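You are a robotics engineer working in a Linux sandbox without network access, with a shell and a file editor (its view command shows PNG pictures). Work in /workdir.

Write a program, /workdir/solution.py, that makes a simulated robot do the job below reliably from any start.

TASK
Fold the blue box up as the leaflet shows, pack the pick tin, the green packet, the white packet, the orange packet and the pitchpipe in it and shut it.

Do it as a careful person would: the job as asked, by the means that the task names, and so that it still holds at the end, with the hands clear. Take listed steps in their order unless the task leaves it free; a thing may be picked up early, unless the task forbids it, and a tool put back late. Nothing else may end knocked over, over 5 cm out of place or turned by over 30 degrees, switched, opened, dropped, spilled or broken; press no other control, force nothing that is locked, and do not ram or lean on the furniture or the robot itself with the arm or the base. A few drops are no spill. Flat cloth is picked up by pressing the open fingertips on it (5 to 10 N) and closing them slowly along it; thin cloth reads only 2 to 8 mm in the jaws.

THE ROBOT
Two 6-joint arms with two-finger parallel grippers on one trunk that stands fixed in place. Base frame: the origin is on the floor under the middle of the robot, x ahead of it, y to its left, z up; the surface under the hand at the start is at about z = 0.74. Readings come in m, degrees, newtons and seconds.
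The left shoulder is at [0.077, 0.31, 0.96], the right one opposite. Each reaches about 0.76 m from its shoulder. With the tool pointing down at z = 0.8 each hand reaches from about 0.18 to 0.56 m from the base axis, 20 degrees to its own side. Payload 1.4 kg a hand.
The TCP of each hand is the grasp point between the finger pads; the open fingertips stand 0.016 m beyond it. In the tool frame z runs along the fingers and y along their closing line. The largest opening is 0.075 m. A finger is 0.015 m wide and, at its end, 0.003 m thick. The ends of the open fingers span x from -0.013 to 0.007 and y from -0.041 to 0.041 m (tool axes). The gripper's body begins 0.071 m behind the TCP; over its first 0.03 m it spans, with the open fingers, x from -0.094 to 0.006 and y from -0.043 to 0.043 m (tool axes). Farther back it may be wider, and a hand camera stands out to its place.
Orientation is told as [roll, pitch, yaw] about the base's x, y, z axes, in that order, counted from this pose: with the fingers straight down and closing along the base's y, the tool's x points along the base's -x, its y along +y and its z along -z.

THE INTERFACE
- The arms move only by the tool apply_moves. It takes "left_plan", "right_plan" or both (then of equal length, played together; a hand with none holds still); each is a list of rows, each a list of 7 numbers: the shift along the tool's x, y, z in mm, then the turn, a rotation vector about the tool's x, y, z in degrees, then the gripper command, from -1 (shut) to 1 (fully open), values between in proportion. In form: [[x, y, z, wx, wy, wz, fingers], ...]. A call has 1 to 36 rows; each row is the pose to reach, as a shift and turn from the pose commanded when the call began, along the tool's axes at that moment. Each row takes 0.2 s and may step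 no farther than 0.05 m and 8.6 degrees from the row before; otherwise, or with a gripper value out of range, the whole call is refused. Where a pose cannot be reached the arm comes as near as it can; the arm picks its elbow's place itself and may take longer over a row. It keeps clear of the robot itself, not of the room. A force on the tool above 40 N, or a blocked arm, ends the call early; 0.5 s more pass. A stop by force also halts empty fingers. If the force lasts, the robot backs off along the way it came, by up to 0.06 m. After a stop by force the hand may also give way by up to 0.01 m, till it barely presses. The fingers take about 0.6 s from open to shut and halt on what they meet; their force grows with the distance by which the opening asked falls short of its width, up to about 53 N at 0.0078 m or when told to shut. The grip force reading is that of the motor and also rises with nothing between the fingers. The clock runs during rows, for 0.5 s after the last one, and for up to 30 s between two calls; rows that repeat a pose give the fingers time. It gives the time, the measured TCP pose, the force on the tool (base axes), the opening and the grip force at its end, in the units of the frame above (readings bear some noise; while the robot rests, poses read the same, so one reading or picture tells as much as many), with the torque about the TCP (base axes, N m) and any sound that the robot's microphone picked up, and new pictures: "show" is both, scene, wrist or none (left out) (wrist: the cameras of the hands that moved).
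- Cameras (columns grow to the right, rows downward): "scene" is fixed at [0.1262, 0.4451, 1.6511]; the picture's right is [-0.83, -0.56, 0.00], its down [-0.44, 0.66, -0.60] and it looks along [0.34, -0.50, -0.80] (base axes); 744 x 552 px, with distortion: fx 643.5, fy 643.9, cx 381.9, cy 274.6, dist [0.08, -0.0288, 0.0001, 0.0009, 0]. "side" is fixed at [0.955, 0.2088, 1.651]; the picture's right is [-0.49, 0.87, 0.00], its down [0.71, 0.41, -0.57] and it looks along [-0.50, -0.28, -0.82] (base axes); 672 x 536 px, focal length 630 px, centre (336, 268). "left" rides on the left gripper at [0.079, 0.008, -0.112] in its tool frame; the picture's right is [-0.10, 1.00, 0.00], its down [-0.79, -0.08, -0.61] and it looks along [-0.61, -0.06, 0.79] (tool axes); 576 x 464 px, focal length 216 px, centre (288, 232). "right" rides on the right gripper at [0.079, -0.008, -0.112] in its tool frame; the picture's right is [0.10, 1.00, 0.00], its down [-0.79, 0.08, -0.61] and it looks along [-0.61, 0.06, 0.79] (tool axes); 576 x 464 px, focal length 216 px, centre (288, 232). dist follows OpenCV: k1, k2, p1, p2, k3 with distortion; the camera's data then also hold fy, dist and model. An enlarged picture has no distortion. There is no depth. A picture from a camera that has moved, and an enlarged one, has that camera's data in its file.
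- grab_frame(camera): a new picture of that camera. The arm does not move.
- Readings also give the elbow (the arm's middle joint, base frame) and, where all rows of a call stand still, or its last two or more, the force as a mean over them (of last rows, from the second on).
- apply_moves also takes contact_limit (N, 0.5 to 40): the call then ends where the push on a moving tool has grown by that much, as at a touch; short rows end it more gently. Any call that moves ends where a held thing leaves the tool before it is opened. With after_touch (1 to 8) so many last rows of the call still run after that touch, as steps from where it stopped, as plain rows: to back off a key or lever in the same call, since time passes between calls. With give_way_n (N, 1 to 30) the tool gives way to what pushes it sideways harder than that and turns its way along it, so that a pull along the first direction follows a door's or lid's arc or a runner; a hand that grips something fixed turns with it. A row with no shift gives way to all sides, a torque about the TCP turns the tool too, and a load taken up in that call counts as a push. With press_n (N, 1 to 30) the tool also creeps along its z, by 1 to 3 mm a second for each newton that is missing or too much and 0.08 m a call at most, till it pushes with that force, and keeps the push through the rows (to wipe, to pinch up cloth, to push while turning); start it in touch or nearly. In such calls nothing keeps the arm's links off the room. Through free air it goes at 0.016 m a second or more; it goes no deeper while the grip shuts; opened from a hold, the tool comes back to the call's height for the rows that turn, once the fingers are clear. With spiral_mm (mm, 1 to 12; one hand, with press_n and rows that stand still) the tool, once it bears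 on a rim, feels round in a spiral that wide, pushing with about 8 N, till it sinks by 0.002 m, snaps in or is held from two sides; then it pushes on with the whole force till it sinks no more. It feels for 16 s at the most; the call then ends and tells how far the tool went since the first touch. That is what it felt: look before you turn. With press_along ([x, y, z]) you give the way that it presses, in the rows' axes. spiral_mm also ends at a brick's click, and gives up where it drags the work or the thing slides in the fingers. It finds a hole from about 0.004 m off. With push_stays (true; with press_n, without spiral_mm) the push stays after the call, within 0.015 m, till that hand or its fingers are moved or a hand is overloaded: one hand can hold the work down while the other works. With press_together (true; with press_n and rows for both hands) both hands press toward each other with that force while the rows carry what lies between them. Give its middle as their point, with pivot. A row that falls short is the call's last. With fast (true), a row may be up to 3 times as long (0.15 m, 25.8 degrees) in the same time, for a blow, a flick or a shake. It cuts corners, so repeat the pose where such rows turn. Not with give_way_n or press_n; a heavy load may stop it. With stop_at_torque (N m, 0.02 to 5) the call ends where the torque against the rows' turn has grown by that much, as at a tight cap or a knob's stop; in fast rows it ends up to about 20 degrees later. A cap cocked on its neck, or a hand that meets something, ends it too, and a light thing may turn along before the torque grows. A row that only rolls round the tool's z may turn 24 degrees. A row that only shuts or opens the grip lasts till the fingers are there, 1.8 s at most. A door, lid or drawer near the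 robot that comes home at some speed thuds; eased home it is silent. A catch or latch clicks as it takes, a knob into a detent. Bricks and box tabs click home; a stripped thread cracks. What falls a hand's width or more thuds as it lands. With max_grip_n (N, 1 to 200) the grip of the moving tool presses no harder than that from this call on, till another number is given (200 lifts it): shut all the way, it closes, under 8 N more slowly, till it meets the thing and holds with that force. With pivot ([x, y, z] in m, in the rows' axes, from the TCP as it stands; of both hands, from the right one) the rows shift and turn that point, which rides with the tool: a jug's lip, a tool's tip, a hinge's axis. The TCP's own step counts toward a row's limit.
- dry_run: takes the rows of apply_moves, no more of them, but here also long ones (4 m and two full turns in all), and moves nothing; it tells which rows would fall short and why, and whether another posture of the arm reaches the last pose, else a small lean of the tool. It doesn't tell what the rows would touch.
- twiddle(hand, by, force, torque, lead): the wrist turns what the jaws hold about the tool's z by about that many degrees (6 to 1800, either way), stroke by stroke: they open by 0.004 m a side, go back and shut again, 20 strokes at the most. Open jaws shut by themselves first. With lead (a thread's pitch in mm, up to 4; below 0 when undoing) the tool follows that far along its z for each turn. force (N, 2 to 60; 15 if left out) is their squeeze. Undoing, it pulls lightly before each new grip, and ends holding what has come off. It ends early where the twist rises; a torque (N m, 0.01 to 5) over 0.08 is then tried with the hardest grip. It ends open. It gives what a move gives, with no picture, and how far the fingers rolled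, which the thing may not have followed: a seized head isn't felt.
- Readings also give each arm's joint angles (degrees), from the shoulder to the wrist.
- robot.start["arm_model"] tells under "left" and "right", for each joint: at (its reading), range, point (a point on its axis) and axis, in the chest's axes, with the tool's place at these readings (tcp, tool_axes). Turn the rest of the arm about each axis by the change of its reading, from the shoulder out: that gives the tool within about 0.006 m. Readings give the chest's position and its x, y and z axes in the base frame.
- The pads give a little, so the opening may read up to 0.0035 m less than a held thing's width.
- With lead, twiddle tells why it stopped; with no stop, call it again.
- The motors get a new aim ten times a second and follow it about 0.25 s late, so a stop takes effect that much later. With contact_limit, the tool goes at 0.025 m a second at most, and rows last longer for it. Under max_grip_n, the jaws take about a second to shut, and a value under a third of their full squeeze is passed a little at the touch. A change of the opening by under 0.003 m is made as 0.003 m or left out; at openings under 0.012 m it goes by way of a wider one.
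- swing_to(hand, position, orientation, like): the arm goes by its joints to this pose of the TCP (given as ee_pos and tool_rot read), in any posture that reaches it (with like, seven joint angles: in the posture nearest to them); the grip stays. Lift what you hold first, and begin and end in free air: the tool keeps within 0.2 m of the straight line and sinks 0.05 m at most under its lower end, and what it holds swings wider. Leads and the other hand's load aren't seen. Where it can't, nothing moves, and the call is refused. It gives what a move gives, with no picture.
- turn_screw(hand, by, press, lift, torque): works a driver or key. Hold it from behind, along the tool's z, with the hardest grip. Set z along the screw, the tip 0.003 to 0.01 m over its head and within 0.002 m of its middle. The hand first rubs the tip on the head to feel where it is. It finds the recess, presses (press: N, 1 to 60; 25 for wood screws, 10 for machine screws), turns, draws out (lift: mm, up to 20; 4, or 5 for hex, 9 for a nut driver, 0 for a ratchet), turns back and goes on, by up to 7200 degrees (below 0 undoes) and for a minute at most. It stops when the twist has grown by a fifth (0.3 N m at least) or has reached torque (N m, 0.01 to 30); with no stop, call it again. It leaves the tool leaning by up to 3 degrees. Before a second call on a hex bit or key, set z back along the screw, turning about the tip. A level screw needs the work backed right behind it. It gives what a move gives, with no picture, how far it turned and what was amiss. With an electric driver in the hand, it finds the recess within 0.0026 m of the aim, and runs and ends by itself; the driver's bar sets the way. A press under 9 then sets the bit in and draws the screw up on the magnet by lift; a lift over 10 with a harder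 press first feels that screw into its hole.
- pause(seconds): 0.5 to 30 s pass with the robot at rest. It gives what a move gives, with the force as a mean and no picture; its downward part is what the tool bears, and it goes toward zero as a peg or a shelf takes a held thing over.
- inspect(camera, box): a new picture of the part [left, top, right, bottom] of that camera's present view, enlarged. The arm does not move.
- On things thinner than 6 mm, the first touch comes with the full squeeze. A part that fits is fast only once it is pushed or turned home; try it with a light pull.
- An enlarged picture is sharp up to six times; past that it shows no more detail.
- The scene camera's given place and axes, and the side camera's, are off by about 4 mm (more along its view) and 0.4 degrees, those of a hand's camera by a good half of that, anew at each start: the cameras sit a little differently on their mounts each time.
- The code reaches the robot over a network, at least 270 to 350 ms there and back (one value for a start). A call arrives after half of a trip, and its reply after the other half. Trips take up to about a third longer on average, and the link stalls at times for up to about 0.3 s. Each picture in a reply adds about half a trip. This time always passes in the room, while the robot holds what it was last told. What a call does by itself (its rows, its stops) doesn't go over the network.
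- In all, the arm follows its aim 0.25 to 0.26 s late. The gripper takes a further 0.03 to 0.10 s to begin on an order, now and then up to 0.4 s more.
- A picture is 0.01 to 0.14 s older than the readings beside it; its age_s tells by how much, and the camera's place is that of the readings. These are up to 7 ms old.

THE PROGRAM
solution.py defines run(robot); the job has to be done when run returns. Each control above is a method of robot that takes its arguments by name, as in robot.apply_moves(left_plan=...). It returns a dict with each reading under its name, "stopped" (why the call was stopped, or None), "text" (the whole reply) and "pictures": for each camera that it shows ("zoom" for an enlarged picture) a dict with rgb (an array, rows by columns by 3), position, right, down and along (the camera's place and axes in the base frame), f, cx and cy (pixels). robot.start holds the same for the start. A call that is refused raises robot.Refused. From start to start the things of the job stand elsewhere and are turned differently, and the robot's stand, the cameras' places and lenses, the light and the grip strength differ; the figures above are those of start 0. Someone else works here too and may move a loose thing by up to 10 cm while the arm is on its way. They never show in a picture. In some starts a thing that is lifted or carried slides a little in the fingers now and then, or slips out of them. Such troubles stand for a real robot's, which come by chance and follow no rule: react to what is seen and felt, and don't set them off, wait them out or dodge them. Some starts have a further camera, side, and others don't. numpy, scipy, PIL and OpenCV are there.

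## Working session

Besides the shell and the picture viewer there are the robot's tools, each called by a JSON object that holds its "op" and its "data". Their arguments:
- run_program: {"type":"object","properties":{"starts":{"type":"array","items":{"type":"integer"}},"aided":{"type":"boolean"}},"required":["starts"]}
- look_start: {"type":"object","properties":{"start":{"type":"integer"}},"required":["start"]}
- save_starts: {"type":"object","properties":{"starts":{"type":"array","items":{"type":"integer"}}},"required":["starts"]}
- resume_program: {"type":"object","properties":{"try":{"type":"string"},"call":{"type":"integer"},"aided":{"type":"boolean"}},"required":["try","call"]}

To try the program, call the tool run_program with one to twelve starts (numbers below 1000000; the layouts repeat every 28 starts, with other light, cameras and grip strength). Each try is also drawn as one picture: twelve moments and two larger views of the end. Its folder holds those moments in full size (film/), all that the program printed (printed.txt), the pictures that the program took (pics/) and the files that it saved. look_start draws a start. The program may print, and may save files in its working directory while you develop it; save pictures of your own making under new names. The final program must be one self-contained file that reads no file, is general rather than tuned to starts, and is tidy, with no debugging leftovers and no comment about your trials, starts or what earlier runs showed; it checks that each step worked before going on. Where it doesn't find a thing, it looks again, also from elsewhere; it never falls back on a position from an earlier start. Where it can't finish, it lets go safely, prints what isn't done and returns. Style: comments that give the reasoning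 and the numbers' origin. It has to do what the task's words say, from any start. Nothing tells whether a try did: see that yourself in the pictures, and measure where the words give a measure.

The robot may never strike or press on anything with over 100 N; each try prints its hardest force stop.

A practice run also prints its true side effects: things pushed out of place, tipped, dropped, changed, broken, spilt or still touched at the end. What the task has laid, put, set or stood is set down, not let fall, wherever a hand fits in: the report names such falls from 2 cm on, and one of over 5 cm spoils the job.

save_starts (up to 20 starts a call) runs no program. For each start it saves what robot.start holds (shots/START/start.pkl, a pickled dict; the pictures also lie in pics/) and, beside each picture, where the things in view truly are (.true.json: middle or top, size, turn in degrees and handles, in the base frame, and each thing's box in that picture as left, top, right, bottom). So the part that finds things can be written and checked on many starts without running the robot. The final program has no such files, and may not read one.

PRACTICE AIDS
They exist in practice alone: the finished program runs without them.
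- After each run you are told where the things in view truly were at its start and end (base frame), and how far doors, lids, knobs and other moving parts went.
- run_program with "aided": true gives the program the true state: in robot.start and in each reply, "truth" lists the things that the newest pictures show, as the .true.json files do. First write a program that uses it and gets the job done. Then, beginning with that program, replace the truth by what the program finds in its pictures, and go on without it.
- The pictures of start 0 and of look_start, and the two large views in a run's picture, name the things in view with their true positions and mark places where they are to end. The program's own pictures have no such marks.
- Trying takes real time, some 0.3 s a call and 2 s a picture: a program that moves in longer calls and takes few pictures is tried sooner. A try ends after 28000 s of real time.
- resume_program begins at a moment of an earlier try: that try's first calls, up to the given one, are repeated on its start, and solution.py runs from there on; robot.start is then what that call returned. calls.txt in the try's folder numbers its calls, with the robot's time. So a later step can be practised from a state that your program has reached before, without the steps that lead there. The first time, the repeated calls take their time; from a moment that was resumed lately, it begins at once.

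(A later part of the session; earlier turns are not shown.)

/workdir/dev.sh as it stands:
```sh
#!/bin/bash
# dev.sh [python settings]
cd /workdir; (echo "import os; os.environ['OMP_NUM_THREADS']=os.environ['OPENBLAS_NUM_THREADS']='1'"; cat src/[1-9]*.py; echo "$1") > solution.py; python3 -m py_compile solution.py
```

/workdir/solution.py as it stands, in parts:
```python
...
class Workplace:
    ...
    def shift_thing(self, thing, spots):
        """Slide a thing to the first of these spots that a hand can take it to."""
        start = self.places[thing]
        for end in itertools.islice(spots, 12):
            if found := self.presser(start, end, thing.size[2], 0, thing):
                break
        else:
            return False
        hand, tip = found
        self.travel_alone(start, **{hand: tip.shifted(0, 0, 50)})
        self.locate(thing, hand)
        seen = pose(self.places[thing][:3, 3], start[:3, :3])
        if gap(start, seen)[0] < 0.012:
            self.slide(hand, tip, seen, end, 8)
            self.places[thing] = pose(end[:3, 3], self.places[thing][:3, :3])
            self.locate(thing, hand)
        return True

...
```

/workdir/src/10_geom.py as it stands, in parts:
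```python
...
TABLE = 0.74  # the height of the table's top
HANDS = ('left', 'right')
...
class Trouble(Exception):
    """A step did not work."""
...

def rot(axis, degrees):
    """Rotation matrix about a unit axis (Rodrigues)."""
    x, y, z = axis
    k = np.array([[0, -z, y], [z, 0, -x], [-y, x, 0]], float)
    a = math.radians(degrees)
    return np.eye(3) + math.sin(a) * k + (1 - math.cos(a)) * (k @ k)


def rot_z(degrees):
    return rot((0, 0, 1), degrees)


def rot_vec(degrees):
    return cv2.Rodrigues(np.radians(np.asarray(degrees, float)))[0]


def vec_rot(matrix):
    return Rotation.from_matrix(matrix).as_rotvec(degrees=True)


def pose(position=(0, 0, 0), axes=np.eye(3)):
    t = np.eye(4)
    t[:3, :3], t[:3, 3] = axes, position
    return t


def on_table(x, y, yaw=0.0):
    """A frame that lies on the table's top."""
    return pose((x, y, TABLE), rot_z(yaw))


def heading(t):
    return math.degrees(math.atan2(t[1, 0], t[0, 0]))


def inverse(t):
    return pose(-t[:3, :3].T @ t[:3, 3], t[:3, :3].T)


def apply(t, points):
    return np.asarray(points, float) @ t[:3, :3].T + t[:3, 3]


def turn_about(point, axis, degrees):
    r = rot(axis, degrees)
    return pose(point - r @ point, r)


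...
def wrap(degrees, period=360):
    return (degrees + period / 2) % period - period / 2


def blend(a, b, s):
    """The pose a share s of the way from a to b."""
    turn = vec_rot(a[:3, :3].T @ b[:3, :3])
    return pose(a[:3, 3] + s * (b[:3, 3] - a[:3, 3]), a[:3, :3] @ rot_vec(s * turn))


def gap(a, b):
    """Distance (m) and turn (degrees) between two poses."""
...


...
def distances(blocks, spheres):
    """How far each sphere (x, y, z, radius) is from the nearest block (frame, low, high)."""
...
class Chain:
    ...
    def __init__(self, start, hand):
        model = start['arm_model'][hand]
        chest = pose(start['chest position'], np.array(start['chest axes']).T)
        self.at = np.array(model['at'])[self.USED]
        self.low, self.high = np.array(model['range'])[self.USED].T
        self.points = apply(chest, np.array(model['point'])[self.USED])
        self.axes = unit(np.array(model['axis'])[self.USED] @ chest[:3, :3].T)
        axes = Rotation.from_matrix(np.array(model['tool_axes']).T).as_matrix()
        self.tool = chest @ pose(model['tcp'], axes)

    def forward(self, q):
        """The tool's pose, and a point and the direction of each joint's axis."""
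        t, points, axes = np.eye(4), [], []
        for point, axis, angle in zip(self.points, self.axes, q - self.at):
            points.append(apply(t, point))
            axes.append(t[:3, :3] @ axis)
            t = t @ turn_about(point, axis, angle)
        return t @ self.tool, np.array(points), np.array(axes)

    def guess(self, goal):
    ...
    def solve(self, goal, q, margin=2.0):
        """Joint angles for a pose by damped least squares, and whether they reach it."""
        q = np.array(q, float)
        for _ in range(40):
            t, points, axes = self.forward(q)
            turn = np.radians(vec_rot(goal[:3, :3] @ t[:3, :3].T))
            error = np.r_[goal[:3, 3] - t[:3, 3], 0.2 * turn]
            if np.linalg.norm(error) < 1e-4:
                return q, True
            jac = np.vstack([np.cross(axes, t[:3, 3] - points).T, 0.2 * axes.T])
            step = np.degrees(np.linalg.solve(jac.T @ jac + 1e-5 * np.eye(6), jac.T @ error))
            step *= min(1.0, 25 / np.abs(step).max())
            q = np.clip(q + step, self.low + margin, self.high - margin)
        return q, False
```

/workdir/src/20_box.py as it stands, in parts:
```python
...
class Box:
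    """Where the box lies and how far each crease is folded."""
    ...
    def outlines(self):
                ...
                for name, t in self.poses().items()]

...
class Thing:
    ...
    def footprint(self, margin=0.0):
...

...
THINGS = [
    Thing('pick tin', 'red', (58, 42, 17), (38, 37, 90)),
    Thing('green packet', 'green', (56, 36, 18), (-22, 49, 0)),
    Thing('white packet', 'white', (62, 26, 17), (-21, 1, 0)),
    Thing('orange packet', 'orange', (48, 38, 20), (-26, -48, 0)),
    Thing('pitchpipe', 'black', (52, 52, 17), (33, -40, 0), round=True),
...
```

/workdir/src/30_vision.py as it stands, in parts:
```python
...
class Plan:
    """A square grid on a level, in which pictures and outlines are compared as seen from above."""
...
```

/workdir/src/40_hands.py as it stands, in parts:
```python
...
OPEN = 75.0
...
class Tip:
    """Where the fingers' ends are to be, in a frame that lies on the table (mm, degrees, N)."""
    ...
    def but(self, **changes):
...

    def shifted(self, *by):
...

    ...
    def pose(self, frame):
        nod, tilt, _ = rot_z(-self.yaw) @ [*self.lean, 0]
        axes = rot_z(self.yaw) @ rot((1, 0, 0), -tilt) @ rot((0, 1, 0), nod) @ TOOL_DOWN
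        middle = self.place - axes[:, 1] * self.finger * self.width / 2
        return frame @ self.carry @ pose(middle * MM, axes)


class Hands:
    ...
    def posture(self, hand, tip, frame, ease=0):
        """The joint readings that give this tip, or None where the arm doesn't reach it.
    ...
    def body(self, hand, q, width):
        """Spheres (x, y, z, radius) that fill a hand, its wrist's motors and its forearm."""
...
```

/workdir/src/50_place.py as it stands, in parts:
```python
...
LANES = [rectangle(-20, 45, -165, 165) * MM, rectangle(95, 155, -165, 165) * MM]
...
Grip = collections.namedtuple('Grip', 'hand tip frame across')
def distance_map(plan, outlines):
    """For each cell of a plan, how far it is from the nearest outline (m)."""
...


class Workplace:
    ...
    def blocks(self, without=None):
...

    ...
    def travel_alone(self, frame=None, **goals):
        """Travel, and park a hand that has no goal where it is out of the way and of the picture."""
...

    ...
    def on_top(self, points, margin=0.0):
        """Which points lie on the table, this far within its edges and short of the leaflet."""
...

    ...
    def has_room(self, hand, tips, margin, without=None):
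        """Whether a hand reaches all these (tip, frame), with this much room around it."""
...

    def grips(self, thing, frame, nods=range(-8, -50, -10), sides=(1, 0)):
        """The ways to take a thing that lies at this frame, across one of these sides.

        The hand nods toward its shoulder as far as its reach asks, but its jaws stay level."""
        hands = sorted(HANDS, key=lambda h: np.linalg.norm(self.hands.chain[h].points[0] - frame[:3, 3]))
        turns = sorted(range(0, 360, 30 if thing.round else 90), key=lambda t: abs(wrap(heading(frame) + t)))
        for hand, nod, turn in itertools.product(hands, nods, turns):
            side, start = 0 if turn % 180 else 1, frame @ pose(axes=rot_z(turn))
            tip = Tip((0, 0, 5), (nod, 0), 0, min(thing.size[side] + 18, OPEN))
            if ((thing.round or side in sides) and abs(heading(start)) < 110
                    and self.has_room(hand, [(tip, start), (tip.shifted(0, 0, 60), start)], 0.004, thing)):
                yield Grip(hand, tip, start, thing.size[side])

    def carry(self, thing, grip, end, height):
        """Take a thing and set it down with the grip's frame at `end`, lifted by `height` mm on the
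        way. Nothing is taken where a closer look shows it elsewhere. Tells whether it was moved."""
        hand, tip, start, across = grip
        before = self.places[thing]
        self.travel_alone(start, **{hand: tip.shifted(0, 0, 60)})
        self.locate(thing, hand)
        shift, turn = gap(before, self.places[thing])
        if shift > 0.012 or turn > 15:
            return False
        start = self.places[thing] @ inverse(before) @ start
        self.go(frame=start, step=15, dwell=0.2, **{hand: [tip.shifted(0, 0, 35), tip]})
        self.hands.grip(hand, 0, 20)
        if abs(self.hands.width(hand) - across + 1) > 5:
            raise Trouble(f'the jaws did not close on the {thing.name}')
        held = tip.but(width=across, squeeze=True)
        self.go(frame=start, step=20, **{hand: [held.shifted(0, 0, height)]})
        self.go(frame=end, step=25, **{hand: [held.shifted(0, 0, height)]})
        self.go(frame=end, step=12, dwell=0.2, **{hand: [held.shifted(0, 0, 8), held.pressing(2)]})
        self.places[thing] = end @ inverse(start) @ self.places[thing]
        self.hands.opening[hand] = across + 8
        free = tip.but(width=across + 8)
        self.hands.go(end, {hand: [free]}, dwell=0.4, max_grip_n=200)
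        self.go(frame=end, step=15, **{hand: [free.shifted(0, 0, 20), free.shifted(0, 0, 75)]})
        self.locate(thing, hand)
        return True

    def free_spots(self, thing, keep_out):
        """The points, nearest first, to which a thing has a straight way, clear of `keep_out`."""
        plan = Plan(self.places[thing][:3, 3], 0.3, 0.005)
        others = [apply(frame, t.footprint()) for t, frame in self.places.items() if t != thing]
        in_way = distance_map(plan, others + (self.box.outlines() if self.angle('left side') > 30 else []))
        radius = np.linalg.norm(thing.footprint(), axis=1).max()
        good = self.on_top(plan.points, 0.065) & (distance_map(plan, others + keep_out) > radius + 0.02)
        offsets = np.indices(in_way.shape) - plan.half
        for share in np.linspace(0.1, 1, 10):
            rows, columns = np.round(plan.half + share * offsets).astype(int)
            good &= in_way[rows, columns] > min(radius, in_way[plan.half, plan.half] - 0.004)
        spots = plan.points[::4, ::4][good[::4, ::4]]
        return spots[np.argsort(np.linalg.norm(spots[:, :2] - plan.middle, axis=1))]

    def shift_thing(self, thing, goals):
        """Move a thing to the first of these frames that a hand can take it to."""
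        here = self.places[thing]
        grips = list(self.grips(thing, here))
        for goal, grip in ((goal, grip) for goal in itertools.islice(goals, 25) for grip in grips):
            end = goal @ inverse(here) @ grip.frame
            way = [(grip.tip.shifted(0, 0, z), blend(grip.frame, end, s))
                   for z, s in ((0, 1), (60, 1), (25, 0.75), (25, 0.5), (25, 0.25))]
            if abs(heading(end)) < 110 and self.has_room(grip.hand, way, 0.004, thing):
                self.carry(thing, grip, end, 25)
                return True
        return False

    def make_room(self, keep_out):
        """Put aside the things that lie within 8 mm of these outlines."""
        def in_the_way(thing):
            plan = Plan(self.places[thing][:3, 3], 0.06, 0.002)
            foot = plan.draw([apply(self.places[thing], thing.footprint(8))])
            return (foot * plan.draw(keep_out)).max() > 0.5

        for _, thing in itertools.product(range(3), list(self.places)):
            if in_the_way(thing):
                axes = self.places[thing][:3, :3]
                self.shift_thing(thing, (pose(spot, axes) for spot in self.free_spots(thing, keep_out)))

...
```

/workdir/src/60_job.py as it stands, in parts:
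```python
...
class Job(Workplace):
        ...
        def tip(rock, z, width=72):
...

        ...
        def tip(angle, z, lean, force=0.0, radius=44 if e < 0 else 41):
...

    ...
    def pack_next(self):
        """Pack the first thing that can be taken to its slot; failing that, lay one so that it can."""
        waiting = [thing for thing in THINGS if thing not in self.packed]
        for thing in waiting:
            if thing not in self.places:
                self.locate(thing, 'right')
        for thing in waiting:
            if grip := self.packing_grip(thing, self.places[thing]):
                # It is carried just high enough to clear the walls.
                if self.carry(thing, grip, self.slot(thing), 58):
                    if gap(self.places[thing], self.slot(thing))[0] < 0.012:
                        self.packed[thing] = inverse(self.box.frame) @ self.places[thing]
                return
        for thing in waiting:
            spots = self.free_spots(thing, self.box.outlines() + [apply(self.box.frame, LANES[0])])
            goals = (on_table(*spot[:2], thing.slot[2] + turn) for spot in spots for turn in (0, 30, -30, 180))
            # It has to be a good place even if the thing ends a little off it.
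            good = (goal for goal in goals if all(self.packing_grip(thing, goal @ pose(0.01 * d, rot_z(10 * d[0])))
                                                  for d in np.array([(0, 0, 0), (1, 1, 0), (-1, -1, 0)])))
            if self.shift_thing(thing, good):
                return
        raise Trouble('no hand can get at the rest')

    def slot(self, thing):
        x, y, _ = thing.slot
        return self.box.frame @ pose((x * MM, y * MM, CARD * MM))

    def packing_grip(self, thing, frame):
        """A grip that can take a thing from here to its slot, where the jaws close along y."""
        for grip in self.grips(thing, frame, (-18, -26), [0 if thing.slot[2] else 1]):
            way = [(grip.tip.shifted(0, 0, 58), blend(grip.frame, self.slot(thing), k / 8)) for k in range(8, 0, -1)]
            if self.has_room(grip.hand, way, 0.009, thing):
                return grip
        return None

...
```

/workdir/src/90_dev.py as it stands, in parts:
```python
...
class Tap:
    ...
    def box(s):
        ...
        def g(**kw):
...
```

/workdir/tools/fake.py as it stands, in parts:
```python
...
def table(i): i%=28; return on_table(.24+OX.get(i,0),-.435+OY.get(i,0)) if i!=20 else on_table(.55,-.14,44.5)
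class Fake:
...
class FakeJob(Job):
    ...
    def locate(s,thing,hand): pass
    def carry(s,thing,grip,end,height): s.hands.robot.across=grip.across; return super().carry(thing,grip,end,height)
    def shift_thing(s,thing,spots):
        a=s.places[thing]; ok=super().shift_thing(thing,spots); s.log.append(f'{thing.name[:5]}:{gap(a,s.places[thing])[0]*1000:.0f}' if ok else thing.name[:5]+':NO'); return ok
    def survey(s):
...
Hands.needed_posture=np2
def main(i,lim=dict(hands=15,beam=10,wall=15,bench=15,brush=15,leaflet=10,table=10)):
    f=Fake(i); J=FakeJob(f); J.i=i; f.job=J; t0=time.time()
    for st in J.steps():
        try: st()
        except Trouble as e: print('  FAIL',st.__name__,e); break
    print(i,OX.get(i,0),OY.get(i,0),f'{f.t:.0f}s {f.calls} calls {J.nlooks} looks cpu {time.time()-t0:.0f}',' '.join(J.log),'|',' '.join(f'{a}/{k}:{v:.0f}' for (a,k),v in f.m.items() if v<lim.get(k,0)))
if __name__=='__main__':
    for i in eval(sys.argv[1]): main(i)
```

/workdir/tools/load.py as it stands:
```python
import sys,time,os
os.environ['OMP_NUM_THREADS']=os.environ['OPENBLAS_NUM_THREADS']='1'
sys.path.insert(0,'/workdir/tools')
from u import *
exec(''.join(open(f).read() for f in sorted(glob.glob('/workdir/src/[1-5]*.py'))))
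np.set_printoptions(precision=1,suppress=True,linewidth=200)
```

```bash
pkill -f tools/fake.py; sleep 1; cat /tmp/f1 /tmp/f2 | cut -c1-260; cd /workdir; sed -i 's/^    print(i,OX/    sys.stdout.reconfigure(line_buffering=True); print(i,OX/' tools/fake.py; timeout 100 python3 -m cProfile -s cumtime tools/fake.py '[0]' | head -40 | cut -c1-200
```

```text
0 0 0 519s 198 calls 44 looks cpu 17 green:0 white:28 | tour*/hands:12 roll_front/hands:15 roll_inner_wall/hands:4 roll_tray*/hands:11 carry/bench:8 carry/brush:12
         11225265 function calls (11210569 primitive calls) in 17.987 seconds

   Ordered by: cumulative time

   ncalls  tottime  percall  cumtime  percall filename:lineno(function)
    383/1    0.051    0.000   18.002   18.002 {built-in method builtins.exec}
        1    0.000    0.000   18.002   18.002 fake.py:1(<module>)
        1    0.000    0.000   16.963   16.963 fake.py:63(main)
    18/12    0.000    0.000   15.576    1.298 <string>:1008(until)
     3649    0.592    0.000    7.813    0.002 <string>:146(solve)
       31    0.015    0.000    7.554    0.244 <string>:859(travel)
       30    0.001    0.000    7.543    0.251 <string>:983(travel)
       25    0.000    0.000    7.228    0.289 <string>:986(travel_alone)
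        1    0.000    0.000    6.396    6.396 <string>:1593(pack)
        7    0.001    0.000    6.395    0.914 <string>:1596(pack_next)
    32463    1.206    0.000    6.362    0.000 <string>:130(forward)
     1205    0.069    0.000    5.648    0.005 <string>:804(posture)
      154    0.017    0.000    5.533    0.036 <string>:887(go)
      142    0.004    0.000    5.398    0.038 <string>:980(go)
      198    0.023    0.000    4.980    0.025 <string>:920(play)
       16    0.000    0.000    4.795    0.300 <string>:991(approach)
      198    0.052    0.000    4.711    0.024 fake.py:32(apply_moves)
   200477    0.648    0.000    4.210    0.000 <string>:73(turn_about)
      249    0.004    0.000    3.562    0.014 <string>:1118(has_room)
     2487    0.059    0.000    3.448    0.001 <string>:835(clearance)
     3042    0.005    0.000    3.377    0.001 {built-in method builtins.max}
     2536    0.012    0.000    3.372    0.001 <string>:876(<genexpr>)
        2    0.000    0.000    3.156    1.578 fake.py:51(shift_thing)
        2    0.000    0.000    3.156    1.578 <string>:1181(shift_thing)
     8033    0.422    0.000    2.982    0.000 <string>:826(body)
       81    0.009    0.000    2.793    0.034 <string>:1127(grips)
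   206353    1.782    0.000    2.785    0.000 <string>:30(rot)
        7    0.000    0.000    2.770    0.396 fake.py:50(carry)
        7    0.001    0.000    2.770    0.396 <string>:1140(carry)
    26393    0.727    0.000    2.710    0.000 <string>:46(vec_rot)
       49    0.001    0.000    2.705    0.055 <string>:1623(packing_grip)
      416    0.002    0.000    2.463    0.006 fake.py:59(np2)
       56    0.005    0.000    2.425    0.043 __init__.py:1(<module>)
        1    0.000    0.000    2.243    2.243 <string>:1560(fold_wings)
```

```bash
cd /workdir && python3 - <<'E'
p='src/10_geom.py'; s=open(p).read()
s=s.replace('''def rot(axis, degrees):
    """Rotation matrix about a unit axis (Rodrigues)."""
    x, y, z = axis
    k = np.array([[0, -z, y], [z, 0, -x], [-y, x, 0]], float)
    a = math.radians(degrees)
    return np.eye(3) + math.sin(a) * k + (1 - math.cos(a)) * (k @ k)


def rot_z(degrees):
    return rot((0, 0, 1), degrees)


def rot_vec(degrees):
    return cv2.Rodrigues(np.radians(np.asarray(degrees, float)))[0]


def vec_rot(matrix):
    return Rotation.from_matrix(matrix).as_rotvec(degrees=True)
''','''def rot_vec(degrees):
    return cv2.Rodrigues(np.radians(np.asarray(degrees, float)))[0]


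def rot_z(degrees):
    return rot_vec((0, 0, degrees))


def vec_rot(matrix):
    """The rotation vector of a matrix, in degrees."""
    spin = np.array([matrix[2, 1] - matrix[1, 2], matrix[0, 2] - matrix[2, 0], matrix[1, 0] - matrix[0, 1]])
    sine = math.sqrt(spin @ spin) + 1e-12
    return spin / sine * math.degrees(math.atan2(sine, matrix.trace() - 1))
''')
s=s.replace("    r = rot(axis, degrees)\n","    r = rot_vec(np.multiply(axis, degrees))\n")
s=s.replace('''        self.tool = chest @ pose(model['tcp'], axes)
''','''        self.tool = chest @ pose(model['tcp'], axes)
        # A joint's motion is the exponential of its twist, which Rodrigues' formula gives.
        self.twists = np.zeros((6, 4, 4))
        self.twists[:, :3, :3] = np.cross(np.eye(3), self.axes[:, None])
        self.twists[:, :3, 3] = np.cross(self.points, self.axes)
''')
s=s.replace('''        t, points, axes = np.eye(4), [], []
        for point, axis, angle in zip(self.points, self.axes, q - self.at):
            points.append(apply(t, point))
            axes.append(t[:3, :3] @ axis)
            t = t @ turn_about(point, axis, angle)
        return t @ self.tool, np.array(points), np.array(axes)
''','''        angles = np.radians(q - self.at)[:, None, None]
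        turns = np.eye(4) + np.sin(angles) * self.twists + (1 - np.cos(angles)) * (self.twists @ self.twists)
        links = np.array(list(itertools.accumulate(turns, np.matmul)))
        points = (links[:, :3, :3] @ self.points[..., None])[..., 0] + links[:, :3, 3]
        return links[-1] @ self.tool, points, (links[:, :3, :3] @ self.axes[..., None])[..., 0]
''')
s=s.replace("for _ in range(40):\n            t, points","for _ in range(20):\n            t, points")
open(p,'w').write(s)
p='src/40_hands.py'; s=open(p).read()
s=s.replace("rot((1, 0, 0), -tilt) @ rot((0, 1, 0), nod)","rot_vec((-tilt, 0, 0)) @ rot_vec((0, nod, 0))")
open(p,'w').write(s)
p='src/50_place.py'; s=open(p).read()
a=s.index("    def free_spots"); b=s.index("    def shift_thing")
s=s[:a]+'''    def free_spots(self, thing, keep_out, near):
        """The 25 free points next to `near`, clear of `keep_out`, that lie on a straight way from
        a thing which passes the box's standing walls."""
        plan = Plan(self.places[thing][:3, 3], 0.3, 0.005)
        radius = np.linalg.norm(thing.footprint(), axis=1).max()
        others = [apply(frame, t.footprint()) for t, frame in self.places.items() if t != thing]
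        good = self.on_top(plan.points, 0.065) & (distance_map(plan, others + keep_out) > radius + 0.02)
        walls = distance_map(plan, [o for o in self.box.outlines() if o[:, 2].max() > TABLE + 0.02])
        for share in np.linspace(0.1, 1, 10):
            rows, columns = np.round(plan.half + share * (np.indices(walls.shape) - plan.half)).astype(int)
            good &= walls[rows, columns] > min(radius, walls[plan.half, plan.half] - 0.004)
        spots = plan.points[::4, ::4][good[::4, ::4]]
        return spots[np.argsort(np.linalg.norm(spots - near, axis=1))[:25]]

'''+s[b:]
s=s.replace("for goal, grip in ((goal, grip) for goal in itertools.islice(goals, 25) for grip in grips):","for goal, grip in ((goal, grip) for goal in (goals if grips else ()) for grip in grips):")
s=s.replace('''                axes = self.places[thing][:3, :3]
                self.shift_thing(thing, (pose(spot, axes) for spot in self.free_spots(thing, keep_out)))''','''                here = self.places[thing]
                spots = self.free_spots(thing, keep_out, here[:3, 3])
                self.shift_thing(thing, (pose(spot, here[:3, :3]) for spot in spots))''')
open(p,'w').write(s)
p='src/60_job.py'; s=open(p).read()
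s=s.replace('''            spots = self.free_spots(thing, self.box.outlines() + [apply(self.box.frame, LANES[0])])
''','''            side = np.sign(apply(inverse(self.box.frame), self.places[thing][:3, 3])[1])
            spots = self.free_spots(thing, self.box.outlines(), apply(self.box.frame, [0.02, side * 0.18, 0]))
''').replace("for turn in (0, 30, -30, 180))","for turn in (0, 180, 35, 215, -35, 145))")
open(p,'w').write(s)
E
grep -n "rot((" src/*.py
(timeout 400 python3 tools/fake.py 'range(0,14)' > /tmp/f1 2>&1 & timeout 400 python3 tools/fake.py '[i for i in range(14,28) if i!=20]' > /tmp/f2 2>&1; wait; cat /tmp/f1 /tmp/f2 | sed 's/ tour\*.hands:[0-9]*//; s/ roll_[a-z_*]*.hands:[0-9]*//g' | cut -c1-220)
```

```text
0 0 0 516s 198 calls 44 looks cpu 5 green:171 white:102 | carry/brush:14
1 -0.05 -0.05 515s 198 calls 43 looks cpu 5 white:72 pick :120 | carry*/wall:12 carry/wall:12 carry/bench:14 carry/brush:15
2 0.05 -0.05 560s 214 calls 43 looks cpu 11 pick :126 green:45 white:40 white:261 | carry*/wall:13 carry*/brush:12 carry/wall:13 carry/brush:12 prise*/brush:15 fork_flap*/brush:15 sweep_wing/table:9 sweep_wing/ease left:
3 0.05 0 547s 214 calls 45 looks cpu 9 white:45 pick :120 white:221 pitch:301 | carry/brush:10 prise/ease right:-3 sweep_wing/ease left:-3
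4 0 0 516s 198 calls 44 looks cpu 5 pick :117 green:179 | prise/ease right:-3 carry*/wall:11 carry/wall:11 carry/brush:14
Could not pack all five things (no hand can get at the rest); looking again.
Could not pack all five things (no hand can get at the rest); looking again.
Could not pack all five things (no hand can get at the rest); looking again.
Could not pack all five things (no hand can get at the rest); looking again.
Could not pack all five things (no hand can get at the rest); looking again.
Could not pack all five things (no hand can get at the rest); looking again.
Could not pack all five things (no hand can get at the rest); looking again.
Could not pack all five things (no hand can get at the rest); looking again.
Could not pack all five things (no hand can get at the rest); looking again.
Could not pack all five things (no hand can get at the rest); looking again.
Could not pack all five things (no hand can get at the rest); looking again.
Could not pack all five things (no hand can get at the rest); looking again.
Could not pack all five things (no hand can get at the rest); looking again.
  FAIL pack could not pack all five things
5 0 0 550s 223 calls 52 looks cpu 7 pick :141 green:NO white:102 green:NO orang:128 green:NO green:NO green:NO green:NO green:NO green:NO green:NO green:NO green:NO green:NO green:NO green:NO green:NO | prise/ease right:
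6 0 0 546s 214 calls 44 looks cpu 7 green:60 white:40 pick :172 white:260 | prise/ease right:-3
Could not pack all five things (no hand can get at the rest); looking again.
Could not pack all five things (no hand can get at the rest); looking again.
Could not pack all five things (no hand can get at the rest); looking again.
Could not pack all five things (no hand can get at the rest); looking again.
Could not pack all five things (no hand can get at the rest); looking again.
Could not pack all five things (no hand can get at the rest); looking again.
Could not pack all five things (no hand can get at the rest); looking again.
Could not pack all five things (no hand can get at the rest); looking again.
Could not pack all five things (no hand can get at the rest); looking again.
Could not pack all five things (no hand can get at the rest); looking again.
Could not pack all five things (no hand can get at the rest); looking again.
Could not pack all five things (no hand can get at the rest); looking again.
Could not pack all five things (no hand can get at the rest); looking again.
Could not pack all five things (no hand can get at the rest); looking again.
  FAIL pack could not pack all five things
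7 0 -0.1 598s 242 calls 52 looks cpu 8 pick :80 green:122 white:60 green:NO white:144 green:NO orang:161 green:NO green:NO green:NO green:NO green:NO green:NO green:NO green:NO green:NO green:NO green:NO green:NO green:N
Could not pack all five things (no hand can get at the rest); looking again.
Could not pack all five things (no hand can get at the rest); looking again.
Could not pack all five things (no hand can get at the rest); looking again.
Could not pack all five things (no hand can get at the rest); looking again.
Could not pack all five things (no hand can get at the rest); looking again.
Could not pack all five things (no hand can get at the rest); looking again.
Could not pack all five things (no hand can get at the rest); looking again.
Could not pack all five things (no hand can get at the rest); looking again.
Could not pack all five things (no hand can get at the rest); looking again.
Could not pack all five things (no hand can get at the rest); looking again.
Could not pack all five things (no hand can get at the rest); looking again.
Could not pack all five things (no hand can get at the rest); looking again.
Could not pack all five things (no hand can get at the rest); looking again.
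Could not pack all five things (no hand can get at the rest); looking again.
  FAIL pack could not pack all five things
8 0 -0.1 576s 233 calls 52 looks cpu 7 pick :126 green:72 pick :100 green:234 white:NO white:NO white:NO white:NO white:NO white:NO white:NO white:NO white:NO white:NO white:NO white:NO white:NO white:NO | carry*/brush:8
9 -0.05 -0.05 515s 198 calls 43 looks cpu 4 white:60 orang:128 | carry*/brush:9 carry/brush:9
10 0 0 499s 190 calls 43 looks cpu 5 pick :117 | prise/ease right:-3
11 0 -0.05 531s 198 calls 44 looks cpu 6 pick :241 orang:146 | carry*/wall:4 carry*/brush:9 carry/wall:6 carry/bench:15 carry/brush:9
12 0 0 629s 250 calls 48 looks cpu 8 orang:40 pick :NO white:28 orang:89 pitch:82 pick :NO pick :NO pick :NO pick :NO pick :NO pick :171 pick :141 green:100 | carry*/wall:8 carry*/brush:14 carry/beam:9 carry/wall:8 carry
Could not pack all five things (no hand can get at the rest); looking again.
Could not pack all five things (no hand can get at the rest); looking again.
Could not pack all five things (no hand can get at the rest); looking again.
Could not pack all five things (no hand can get at the rest); looking again.
Could not pack all five things (no hand can get at the rest); looking again.
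Could not pack all five things (no hand can get at the rest); looking again.
Could not pack all five things (no hand can get at the rest); looking again.
Could not pack all five things (no hand can get at the rest); looking again.
Could not pack all five things (no hand can get at the rest); looking again.
Could not pack all five things (no hand can get at the rest); looking again.
Could not pack all five things (no hand can get at the rest); looking again.
Could not pack all five things (no hand can get at the rest); looking again.
Could not pack all five things (no hand can get at the rest); looking again.
Could not pack all five things (no hand can get at the rest); looking again.
Could not pack all five things (no hand can get at the rest); looking again.
Could not pack all five things (no hand can get at the rest); looking again.
  FAIL pack could not pack all five things
13 0 -0.1 538s 216 calls 52 looks cpu 6 green:20 green:NO green:NO green:NO green:NO green:NO green:NO green:NO green:NO green:NO green:NO green:NO green:NO green:NO green:NO green:NO green:NO | carry/bench:10 carry/brus
Could not pack all five things (no hand can get at the rest); looking again.
Could not pack all five things (no hand can get at the rest); looking again.
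Could not pack all five things (no hand can get at the rest); looking again.
Could not pack all five things (no hand can get at the rest); looking again.
Could not pack all five things (no hand can get at the rest); looking again.
Could not pack all five things (no hand can get at the rest); looking again.
Could not pack all five things (no hand can get at the rest); looking again.
Could not pack all five things (no hand can get at the rest); looking again.
Could not pack all five things (no hand can get at the rest); looking again.
Could not pack all five things (no hand can get at the rest); looking again.
Could not pack all five things (no hand can get at the rest); looking again.
Could not pack all five things (no hand can get at the rest); looking again.
Could not pack all five things (no hand can get at the rest); looking again.
Could not pack all five things (no hand can get at the rest); looking again.
  FAIL pack could not pack all five things
14 -0.05 -0.05 546s 225 calls 52 looks cpu 6 white:60 pick :146 green:NO white:85 green:NO green:NO green:NO green:NO green:NO green:NO green:NO green:NO green:NO green:NO green:NO green:NO green:NO green:NO | carry*/bru
Could not pack all five things (no hand can get at the rest); looking again.
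Could not pack all five things (no hand can get at the rest); looking again.
Could not pack all five things (no hand can get at the rest); looking again.
Could not pack all five things (no hand can get at the rest); looking again.
Could not pack all five things (no hand can get at the rest); looking again.
Could not pack all five things (no hand can get at the rest); looking again.
Could not pack all five things (no hand can get at the rest); looking again.
Could not pack all five things (no hand can get at the rest); looking again.
Could not pack all five things (no hand can get at the rest); looking again.
Could not pack all five things (no hand can get at the rest); looking again.
Could not pack all five things (no hand can get at the rest); looking again.
Could not pack all five things (no hand can get at the rest); looking again.
Could not pack all five things (no hand can get at the rest); looking again.
Could not pack all five things (no hand can get at the rest); looking again.
Could not pack all five things (no hand can get at the rest); looking again.
  FAIL pack could not pack all five things
15 0 -0.05 539s 220 calls 52 looks cpu 6 white:60 green:NO orang:301 green:NO green:NO green:NO green:NO green:NO green:NO green:NO green:NO green:NO green:NO green:NO green:NO green:NO green:NO green:NO | carry*/wall:12
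Could not pack all five things (no hand can get at the rest); looking again.
Could not pack all five things (no hand can get at the rest); looking again.
Could not pack all five things (no hand can get at the rest); looking again.
Could not pack all five things (no hand can get at the rest); looking again.
Could not pack all five things (no hand can get at the rest); looking again.
Could not pack all five things (no hand can get at the rest); looking again.
Could not pack all five things (no hand can get at the rest); looking again.
Could not pack all five things (no hand can get at the rest); looking again.
Could not pack all five things (no hand can get at the rest); looking again.
Could not pack all five things (no hand can get at the rest); looking again.
Could not pack all five things (no hand can get at the rest); looking again.
Could not pack all five things (no hand can get at the rest); looking again.
Could not pack all five things (no hand can get at the rest); looking again.
Could not pack all five things (no hand can get at the rest); looking again.
Could not pack all five things (no hand can get at the rest); looking again.
Could not pack all five things (no hand can get at the rest); looking again.
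  FAIL pack could not pack all five things
16 0 0 507s 207 calls 52 looks cpu 6 pick :NO pick :NO pick :NO pick :NO pick :NO pick :NO pick :NO pick :NO pick :NO pick :NO pick :NO pick :NO pick :NO pick :NO pick :NO pick :NO | carry*/brush:12 carry/brush:12
17 -0.05 0 514s 198 calls 43 looks cpu 7 orang:20 pick :113 | prise/ease right:-3
18 0 0 536s 206 calls 43 looks cpu 5 white:28 orang:60 white:241 | carry*/brush:4 carry/brush:5
19 0 0 502s 190 calls 43 looks cpu 5 green:72 | prise/ease right:-3 carry*/brush:11 carry/brush:11
21 0 0 518s 198 calls 43 looks cpu 5 green:152 white:283 | carry*/wall:13 carry/wall:13 prise/ease right:-3
22 0 0 522s 198 calls 44 looks cpu 6 green:234 orang:301 | prise/ease right:-3 carry*/brush:11 carry/brush:11
23 0.05 0 541s 207 calls 45 looks cpu 6 pick :NO green:161 pick :306 orang:215 | prise/ease right:-3 sweep_wing/ease left:-3 carry*/wall:8 carry*/brush:9 carry/wall:8 carry/bench:14 carry/brush:9
24 0 0 534s 206 calls 44 looks cpu 6 orang:63 pick :170 green:122 | carry*/brush:6 carry/brush:1 prise/ease right:-3
25 0 -0.05 536s 206 calls 43 looks cpu 6 white:40 green:28 green:261 | carry*/wall:4 carry*/brush:10 carry/wall:4 carry/bench:7 carry/brush:8
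26 0.05 -0.05 553s 214 calls 45 looks cpu 9 green:40 pick :89 green:134 white:247 | carry*/bench:10 carry/bench:9 prise*/brush:15 fork_flap*/brush:15 sweep_wing/table:9 sweep_wing/ease left:-6
Could not pack all five things (no hand can get at the rest); looking again.
Could not pack all five things (no hand can get at the rest); looking again.
Could not pack all five things (no hand can get at the rest); looking again.
Could not pack all five things (no hand can get at the rest); looking again.
Could not pack all five things (no hand can get at the rest); looking again.
Could not pack all five things (no hand can get at the rest); looking again.
Could not pack all five things (no hand can get at the rest); looking again.
Could not pack all five things (no hand can get at the rest); looking again.
Could not pack all five things (no hand can get at the rest); looking again.
Could not pack all five things (no hand can get at the rest); looking again.
Could not pack all five things (no hand can get at the rest); looking again.
Could not pack all five things (no hand can get at the rest); looking again.
Could not pack all five things (no hand can get at the rest); looking again.
Could not pack all five things (no hand can get at the rest); looking again.
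Could not pack all five things (no hand can get at the rest); looking again.
Could not pack all five things (no hand can get at the rest); looking again.
  FAIL pack could not pack all five things
27 -0.05 -0.1 507s 207 calls 52 looks cpu 6 green:NO white:NO orang:102 green:NO white:NO green:NO white:NO green:NO white:NO green:NO white:NO green:NO white:NO green:NO white:NO green:NO white:NO green:NO white:NO gree
```

```bash
cd /workdir && python3 - <<'E'
p='tools/fake.py'; s=open(p).read()
s=s.replace("def main(i,","import builtins\ndef print(*a):\n    if not str(a[0]).startswith('Could not'): builtins.print(*a,flush=True)\ndef main(i,")
s=s.replace("if ok else thing.name[:5]+':NO'); return ok","if ok else thing.name[:5]+':NO'); s.log=list(dict.fromkeys(s.log)); return ok")
s=s.replace("except Trouble as e: print('  FAIL',st.__name__,e); break","""except Trouble as e:
            print('  FAIL',st.__name__,e)
            for t in THINGS:
                if t not in J.packed and st.__name__=='pack': F=J.places[t]; print('   ',t.name,F[:2,3]*1000,(inverse(J.table)@F)[:2,3]*1000,round(heading(F)),[(g.hand[0],round(heading(g.frame)),g.tip.lean[0],g.across) for g in J.grips(t,F)][:8])
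            break""")
s=s.replace("hands=15,beam=10,wall=15,bench=15,brush=15,leaflet=10,table=10","hands=3,beam=5,wall=8,bench=8,brush=8,leaflet=8,table=8").replace("if v<lim.get(k,0))","if v<lim.get(k,-3))")
open(p,'w').write(s)
E
(timeout 400 python3 tools/fake.py '[5,7,8,13]' > /tmp/f1 2>&1 & timeout 400 python3 tools/fake.py '[14,15,16,27]' > /tmp/f2 2>&1; wait; cat /tmp/f1 /tmp/f2 | cut -c1-220)
```

```text
  FAIL pack could not pack all five things
    green packet [613. 202.] [373. 637.] -117 []
5 0 0 550s 223 calls 52 looks cpu 6 pick :141 green:NO white:102 orang:128 | carry*/brush:7 carry/brush:7
  FAIL pack could not pack all five things
    green packet [419. 100.] [179. 635.] -178 []
7 0 -0.1 598s 242 calls 52 looks cpu 9 pick :80 green:122 white:60 green:NO white:144 orang:161 | carry*/wall:3 carry/wall:6 carry/bench:6 sweep_wing/ease left:-6
  FAIL pack could not pack all five things
    white packet [331. 101.] [ 91. 636.] -179 []
8 0 -0.1 576s 233 calls 52 looks cpu 8 pick :126 green:72 pick :100 green:234 white:NO | carry*/brush:8 carry/brush:8 sweep_wing/ease left:-6
  FAIL pack could not pack all five things
    green packet [434.  88.] [194. 623.] -38 []
13 0 -0.1 538s 216 calls 52 looks cpu 6 green:20 green:NO | sweep_wing/ease left:-6
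  FAIL pack could not pack all five things
    green packet [358. 139.] [168. 624.] -30 []
14 -0.05 -0.05 546s 225 calls 52 looks cpu 6 white:60 pick :146 green:NO white:85 | carry*/brush:2 carry/brush:-0
  FAIL pack could not pack all five things
    green packet [685. 144.] [445. 629.] -45 []
15 0 -0.05 539s 220 calls 52 looks cpu 7 white:60 green:NO orang:301 | carry*/brush:6 carry/brush:6
  FAIL pack could not pack all five things
    pick tin [464. 185.] [224. 620.] 114 []
16 0 0 507s 207 calls 52 looks cpu 6 pick :NO | 
  FAIL pack could not pack all five things
    green packet [257.  94.] [ 67. 629.] -136 []
    white packet [392. 116.] [202. 651.] -97 []
27 -0.05 -0.1 507s 207 calls 52 looks cpu 6 green:NO white:NO orang:102 | sweep_wing/ease left:-6
```

```bash
cd /workdir && python3 - <<'E'
p='src/50_place.py'; s=open(p).read()
a=s.index("    def grips"); b=s.index("    def carry")
s=s[:a]+'''    def grips(self, thing, frame, turns, leans):
        """The ways to take a thing that lies at this frame, with the hand turned and leaning so."""
        hands = sorted(HANDS, key=lambda h: np.linalg.norm(self.hands.chain[h].points[0] - frame[:3, 3]))
        for turn, hand, lean in itertools.product(turns, hands, leans):
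            across, start = thing.size[abs(wrap(turn, 180)) < 45], frame @ pose(axes=rot_z(turn))
            width = min(across + 18 + abs(wrap(turn, 90)), OPEN)
            # With the jaws tilted, the lower fingertip is the one that stays 5 mm off the table.
            tip = Tip((0, 0, 4.5 + width / 2 * abs(math.sin(math.radians(lean[1])))), lean, 0, width)
            if self.has_room(hand, [(tip, start), (tip.shifted(0, 0, 50), start)], 0.004, thing):
                yield Grip(hand, tip, start, across)

'''+s[b:]
s=s.replace("if abs(self.hands.width(hand) - across + 1) > 5:","if not across - 6 < self.hands.width(hand) < tip.width - 6:").replace("        held = tip.but(width=across, squeeze=True)\n","        across = self.hands.width(hand)\n        held = tip.but(width=across, squeeze=True)\n")
s=s.replace("self.travel_alone(start, **{hand: tip.shifted(0, 0, 60)})\n        self.locate","self.travel_alone(start, **{hand: tip.shifted(0, 0, 50)})\n        self.locate")
s=s.replace("[free.shifted(0, 0, 20), free.shifted(0, 0, 75)]","[free.shifted(0, 0, 20), free.shifted(0, 0, max(50, height + 10))]")
a=s.index("    def shift_thing"); b=s.index("    def make_room")
s=s[:a]+'''    def shift_thing(self, thing, goals):
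        """Move a thing to the first of these frames that a hand can take it to. The pads also hold
        it when they meet its faces 30 degrees askew, which helps in tight places."""
        here, goals = self.places[thing], list(itertools.islice(goals, 16))
        turns = [0, 180, 90, 270] + [k + skew for skew in (15, -15, 30, -30) for k in (0, 180)]
        for tilt in (0, -9, 9):
            leans = [(nod, tilt) for nod in (-18, -8, -28, -38, -48, 5, 18)]
            for grip, goal in ((grip, goal) for grip in self.grips(thing, here, turns, leans) for goal in goals):
                end = goal @ inverse(here) @ grip.frame
                way = [(grip.tip.shifted(0, 0, z), blend(grip.frame, end, s))
                       for z, s in ((0, 1), (50, 1), (25, 0.5), (25, 0.75), (25, 0.25))]
                if gap(grip.frame, end)[1] < 120 and self.has_room(grip.hand, way, 0.004, thing):
                    self.carry(thing, grip, end, 25)
                    return True
        return False

'''+s[b:]
open(p,'w').write(s)
p='src/60_job.py'; s=open(p).read()
s=s.replace('''        for grip in self.grips(thing, frame, (-18, -26), [0 if thing.slot[2] else 1]):
''','''        turns = range(0, 360, 30) if thing.round else (thing.slot[2], thing.slot[2] + 180)
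        turns = [turn for turn in turns if abs(wrap(heading(frame) + turn)) < 110]
        for grip in self.grips(thing, frame, sorted(turns, key=lambda t: abs(wrap(heading(frame) + t))),
                               [(-18, 0), (-26, 0)]):
''')
open(p,'w').write(s)
p='tools/fake.py'; s=open(p).read()
s=s.replace("J.grips(t,F)]","J.grips(t,F,range(0,360,15),[(n,k) for n in (-48,-38,-28,-18,-8,5,18) for k in (0,9,-9)])]")
open(p,'w').write(s)
E
(timeout 500 python3 tools/fake.py 'range(0,14)' > /tmp/f1 2>&1 & timeout 500 python3 tools/fake.py '[i for i in range(14,28) if i!=20]' > /tmp/f2 2>&1; wait; cat /tmp/f1 /tmp/f2 | sed 's/[0-9]* calls [0-9]* looks//' | cut -c1-200)
```

```text
0 0 0 512s  cpu 7 green:171 white:102 | carry/brush:-2
1 -0.05 -0.05 515s  cpu 6 white:72 pick :120 | 
2 0.05 -0.05 558s  cpu 9 pick :126 green:45 white:40 white:261 | sweep_wing/ease left:-6
  FAIL pack could not pack all five things
    pitchpipe [ 737. -280.] [447. 155.] 22 []
3 0.05 0 544s  cpu 40 white:45 pick :122 white:221 pitch:NO | 
4 0 0 514s  cpu 7 pick :117 green:179 | 
5 0 0 553s  cpu 9 pick :141 green:242 white:102 orang:128 | carry*/brush:7 carry/brush:7
6 0 0 543s  cpu 7 green:60 white:40 pick :172 white:260 | 
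7 0 -0.1 584s  cpu 10 pick :80 green:200 white:141 white:261 orang:161 | carry*/bench:5 carry/bench:5 carry/brush:6 sweep_wing/ease left:-6
8 0 -0.1 582s  cpu 14 pick :126 green:72 pick :100 green:215 white:72 | carry*/brush:6 sweep_wing/ease left:-6
9 -0.05 -0.05 512s  cpu 5 white:60 orang:128 | 
10 0 0 499s  cpu 5 pick :117 | 
11 0 -0.05 525s  cpu 7 pick :241 orang:146 | 
12 0 0 629s  cpu 16 orang:40 pick :NO white:28 orang:89 pitch:82 pick :171 pick :141 green:100 | carry*/wall:5 carry*/brush:6 carry/wall:5 carry/brush:6
13 0 -0.1 526s  cpu 7 green:28 green:72 | carry*/brush:8 carry/brush:8 sweep_wing/ease left:-6
14 -0.05 -0.05 531s  cpu 7 white:100 pick :146 green:82 | carry/brush:6
15 0 -0.05 538s  cpu 7 white:60 green:310 orang:301 | carry*/brush:6 carry/brush:6
16 0 0 500s  cpu 6 pick :128 | 
17 -0.05 0 512s  cpu 5 orang:20 pick :113 | 
18 0 0 534s  cpu 6 white:28 orang:60 white:241 | carry*/brush:4 carry/brush:5
19 0 0 503s  cpu 7 green:72 | 
21 0 0 517s  cpu 7 green:172 white:283 | 
22 0 0 521s  cpu 7 green:234 orang:301 | 
23 0.05 0 533s  cpu 8 pick :306 green:161 orang:215 | carry*/brush:8
24 0 0 538s  cpu 7 orang:63 pick :170 green:122 | carry*/brush:6 carry/brush:-14
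25 0 -0.05 534s  cpu 6 white:45 green:40 green:243 | carry*/wall:5 carry/wall:5 carry/bench:7
  FAIL pack could not pack all five things
    white packet [668. 121.] [378. 606.] 71 [('l', -34, -38, 62), ('l', -34, -38, 62), ('l', -19, -38, 62), ('l', -19, -38, 62), ('l', -19, -38, 62), ('l', -4, -38, 62), ('l', -4, -38, 62), ('l', -4, 
26 0.05 -0.05 538s  cpu 46 green:45 pick :89 white:NO | carry*/brush:5 carry/brush:4 settle*/brush:-2 sweep_wing/ease left:-6
27 -0.05 -0.1 537s  cpu 8 green:144 white:80 orang:102 | sweep_wing/ease left:-6
```

```bash
cd /workdir && cat > /tmp/t3.py <<'E'
exec(open('/workdir/tools/fake.py').read().replace("if __name__=='__main__'","if 0"))
f=Fake(3); J=FakeJob(f); J.i=3; J.survey(); J.box=Box(on_table(.37,-.09,-5),{})
th=THINGS[4]; F=on_table(.737,-.28,0)
for nod in (-36,-40,-44,-48,-52):
  for tilt in (0,):
    for yaw in (0,):
      tip=Tip((0,0,5),(nod,tilt),0,70); q=J.hands.posture('right',tip,F@pose(axes=rot_z(yaw)))
      if q is None: print(nod,'no'); continue
      B=J.hands.body('right',q,70); print(nod,q,[round(distances([b],B).min()*1000) for b in J.blocks(th)[:6]], J.hands.posture('right',tip.shifted(0,0,50),F) is not None)
E
python3 /tmp/t3.py
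```

```text
-36 no
-40 no
-44 [ 2.  83.  28.4 24.7 91.4  1.4] [187, 5, 96, 501, 483, 69] True
-48 [ 2.  76.3 44.6 11.1 91.5  1.3] [202, 4, 96, 501, 480, 76] True
-52 [ 2.  73.  54.3  0.7 91.6  1.3] [210, 4, 96, 501, 477, 78] True
```

```bash
cd /workdir && python3 - <<'E'
p='src/50_place.py'; s=open(p).read()
s=s.replace('''            # With the jaws tilted, the lower fingertip is the one that stays 5 mm off the table.
            tip = Tip((0, 0, 4.5 + width / 2 * abs(math.sin(math.radians(lean[1])))), lean, 0, width)
''','''            # The lowest corner of the fingers stays 4 mm off the table.
            tip = Tip((0, 0, 4 + np.abs(np.sin(np.radians(lean))) @ (6, width / 2)), lean, 0, width)
''')
s=s.replace('''                way = [(grip.tip.shifted(0, 0, z), blend(grip.frame, end, s))
                       for z, s in ((0, 1), (50, 1), (25, 0.5), (25, 0.75), (25, 0.25))]
                if gap(grip.frame, end)[1] < 120 and self.has_room(grip.hand, way, 0.004, thing):
''','''                if self.can_carry(thing, grip, end, 25, 0):
''')
s=s.replace('''    def carry(self''','''    def can_carry(self, thing, grip, end, height, lowest):
        way = [(grip.tip.shifted(0, 0, z), end) for z in (lowest, height + 25)]
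        way += [(grip.tip.shifted(0, 0, height), blend(end, grip.frame, k / 12)) for k in range(13)]
        return gap(grip.frame, end)[1] < 120 and self.has_room(grip.hand, way, 0.005, thing)

    def carry(self''')
s=s.replace("max(50, height + 10)","height + 25")
open(p,'w').write(s)
p='src/60_job.py'; s=open(p).read()
s=s.replace('''            way = [(grip.tip.shifted(0, 0, 58), blend(grip.frame, self.slot(thing), k / 8)) for k in range(8, 0, -1)]
            if self.has_room(grip.hand, way, 0.009, thing):
''','''            if self.can_carry(thing, grip, self.slot(thing), 58, 58):
''')
a=s.index("            side = np.sign(apply(inverse(self.box.frame), self.places"); b=s.index("        raise Trouble('no hand can get at the rest')")
s=s[:a]+'''            if self.bring_near(thing):
                return
'''+s[b:]
s=s.replace('''    def slot(self, thing):''','''    def bring_near(self, thing):
        """Lay a thing beside the box, turned for its slot; failing that, take it half the way."""
        def packable(goal):  # even if the thing ends a little off it
            return all(self.packing_grip(thing, goal @ pose(0.01 * off, rot_z(10 * off[0])))
                       for off in np.array([(0, 0, 0), (1, 1, 0), (-1, -1, 0)]))

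        here, outlines = self.places[thing], self.box.outlines()
        side = np.sign(apply(inverse(self.box.frame), here[:3, 3])[1])
        beside = apply(self.box.frame, [0.02, side * 0.18, 0])
        goals = (on_table(*spot[:2], thing.slot[2] + turn) for spot in self.free_spots(thing, outlines, beside)
                 for turn in (0, 180, 35, 215, -35, 145))
        halfway = (pose(spot, here[:3, :3]) for spot in self.free_spots(thing, outlines, (here[:3, 3] + beside) / 2))
        return self.shift_thing(thing, filter(packable, goals)) or self.shift_thing(thing, halfway)

    def slot(self, thing):''')
open(p,'w').write(s)
E
(timeout 500 python3 tools/fake.py 'range(0,14)' > /tmp/f1 2>&1 & timeout 500 python3 tools/fake.py '[i for i in range(14,28) if i!=20]' > /tmp/f2 2>&1; wait; cat /tmp/f1 /tmp/f2 | sed 's/[0-9]* calls [0-9]* looks//; s/sweep_wing.ease left:-6//' | cut -c1-200); ./dev.sh "STOP=None"
```

```text
0 0 0 515s  cpu 10 green:171 white:102 | 
1 -0.05 -0.05 515s  cpu 6 white:72 pick :120 | 
2 0.05 -0.05 559s  cpu 12 pick :126 green:45 white:40 white:261 | 
3 0.05 0 547s  cpu 10 white:45 pick :122 white:221 pitch:301 | 
4 0 0 515s  cpu 7 pick :117 green:179 | 
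5 0 0 554s  cpu 13 pick :141 green:242 white:102 orang:128 | carry*/brush:7 carry/brush:7
6 0 0 545s  cpu 8 green:60 white:40 pick :172 white:260 | 
7 0 -0.1 585s  cpu 14 pick :80 green:200 white:141 white:281 orang:161 | carry*/bench:5 carry/bench:5 carry/brush:6 
8 0 -0.1 583s  cpu 14 pick :126 green:72 pick :100 green:234 white:72 | carry*/brush:6 
9 -0.05 -0.05 512s  cpu 5 white:60 orang:128 | 
10 0 0 499s  cpu 7 pick :117 | 
11 0 -0.05 526s  cpu 8 pick :241 orang:146 | 
12 0 0 629s  cpu 23 orang:40 pick :NO white:28 orang:89 pitch:82 pick :171 pick :141 green:100 | carry*/wall:5 carry*/brush:6 carry/wall:5 carry/brush:6
13 0 -0.1 530s  cpu 8 green:20 green:57 | carry*/brush:7 carry/brush:2 
14 -0.05 -0.05 531s  cpu 8 white:100 pick :146 green:82 | carry/brush:6
15 0 -0.05 539s  cpu 12 white:60 green:310 orang:301 | carry*/brush:6 carry/brush:6
16 0 0 500s  cpu 7 pick :128 | 
17 -0.05 0 513s  cpu 6 orang:20 pick :113 | 
18 0 0 536s  cpu 7 white:28 orang:63 white:241 | carry*/brush:4 carry/brush:5
19 0 0 504s  cpu 7 green:72 | 
21 0 0 517s  cpu 7 green:172 white:283 | 
22 0 0 522s  cpu 8 green:234 orang:301 | 
23 0.05 0 534s  cpu 9 pick :306 green:161 orang:215 | carry*/brush:8
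24 0 0 536s  cpu 8 orang:63 pick :170 green:122 | carry*/brush:6 carry/brush:1
25 0 -0.05 535s  cpu 15 white:45 green:40 green:243 | carry*/wall:5 carry/wall:5 carry/bench:7
26 0.05 -0.05 552s  cpu 13 green:40 pick :89 green:134 white:267 | 
27 -0.05 -0.1 544s  cpu 13 green:144 white:80 orang:102 |  carry*/brush:5 carry/brush:-4
```

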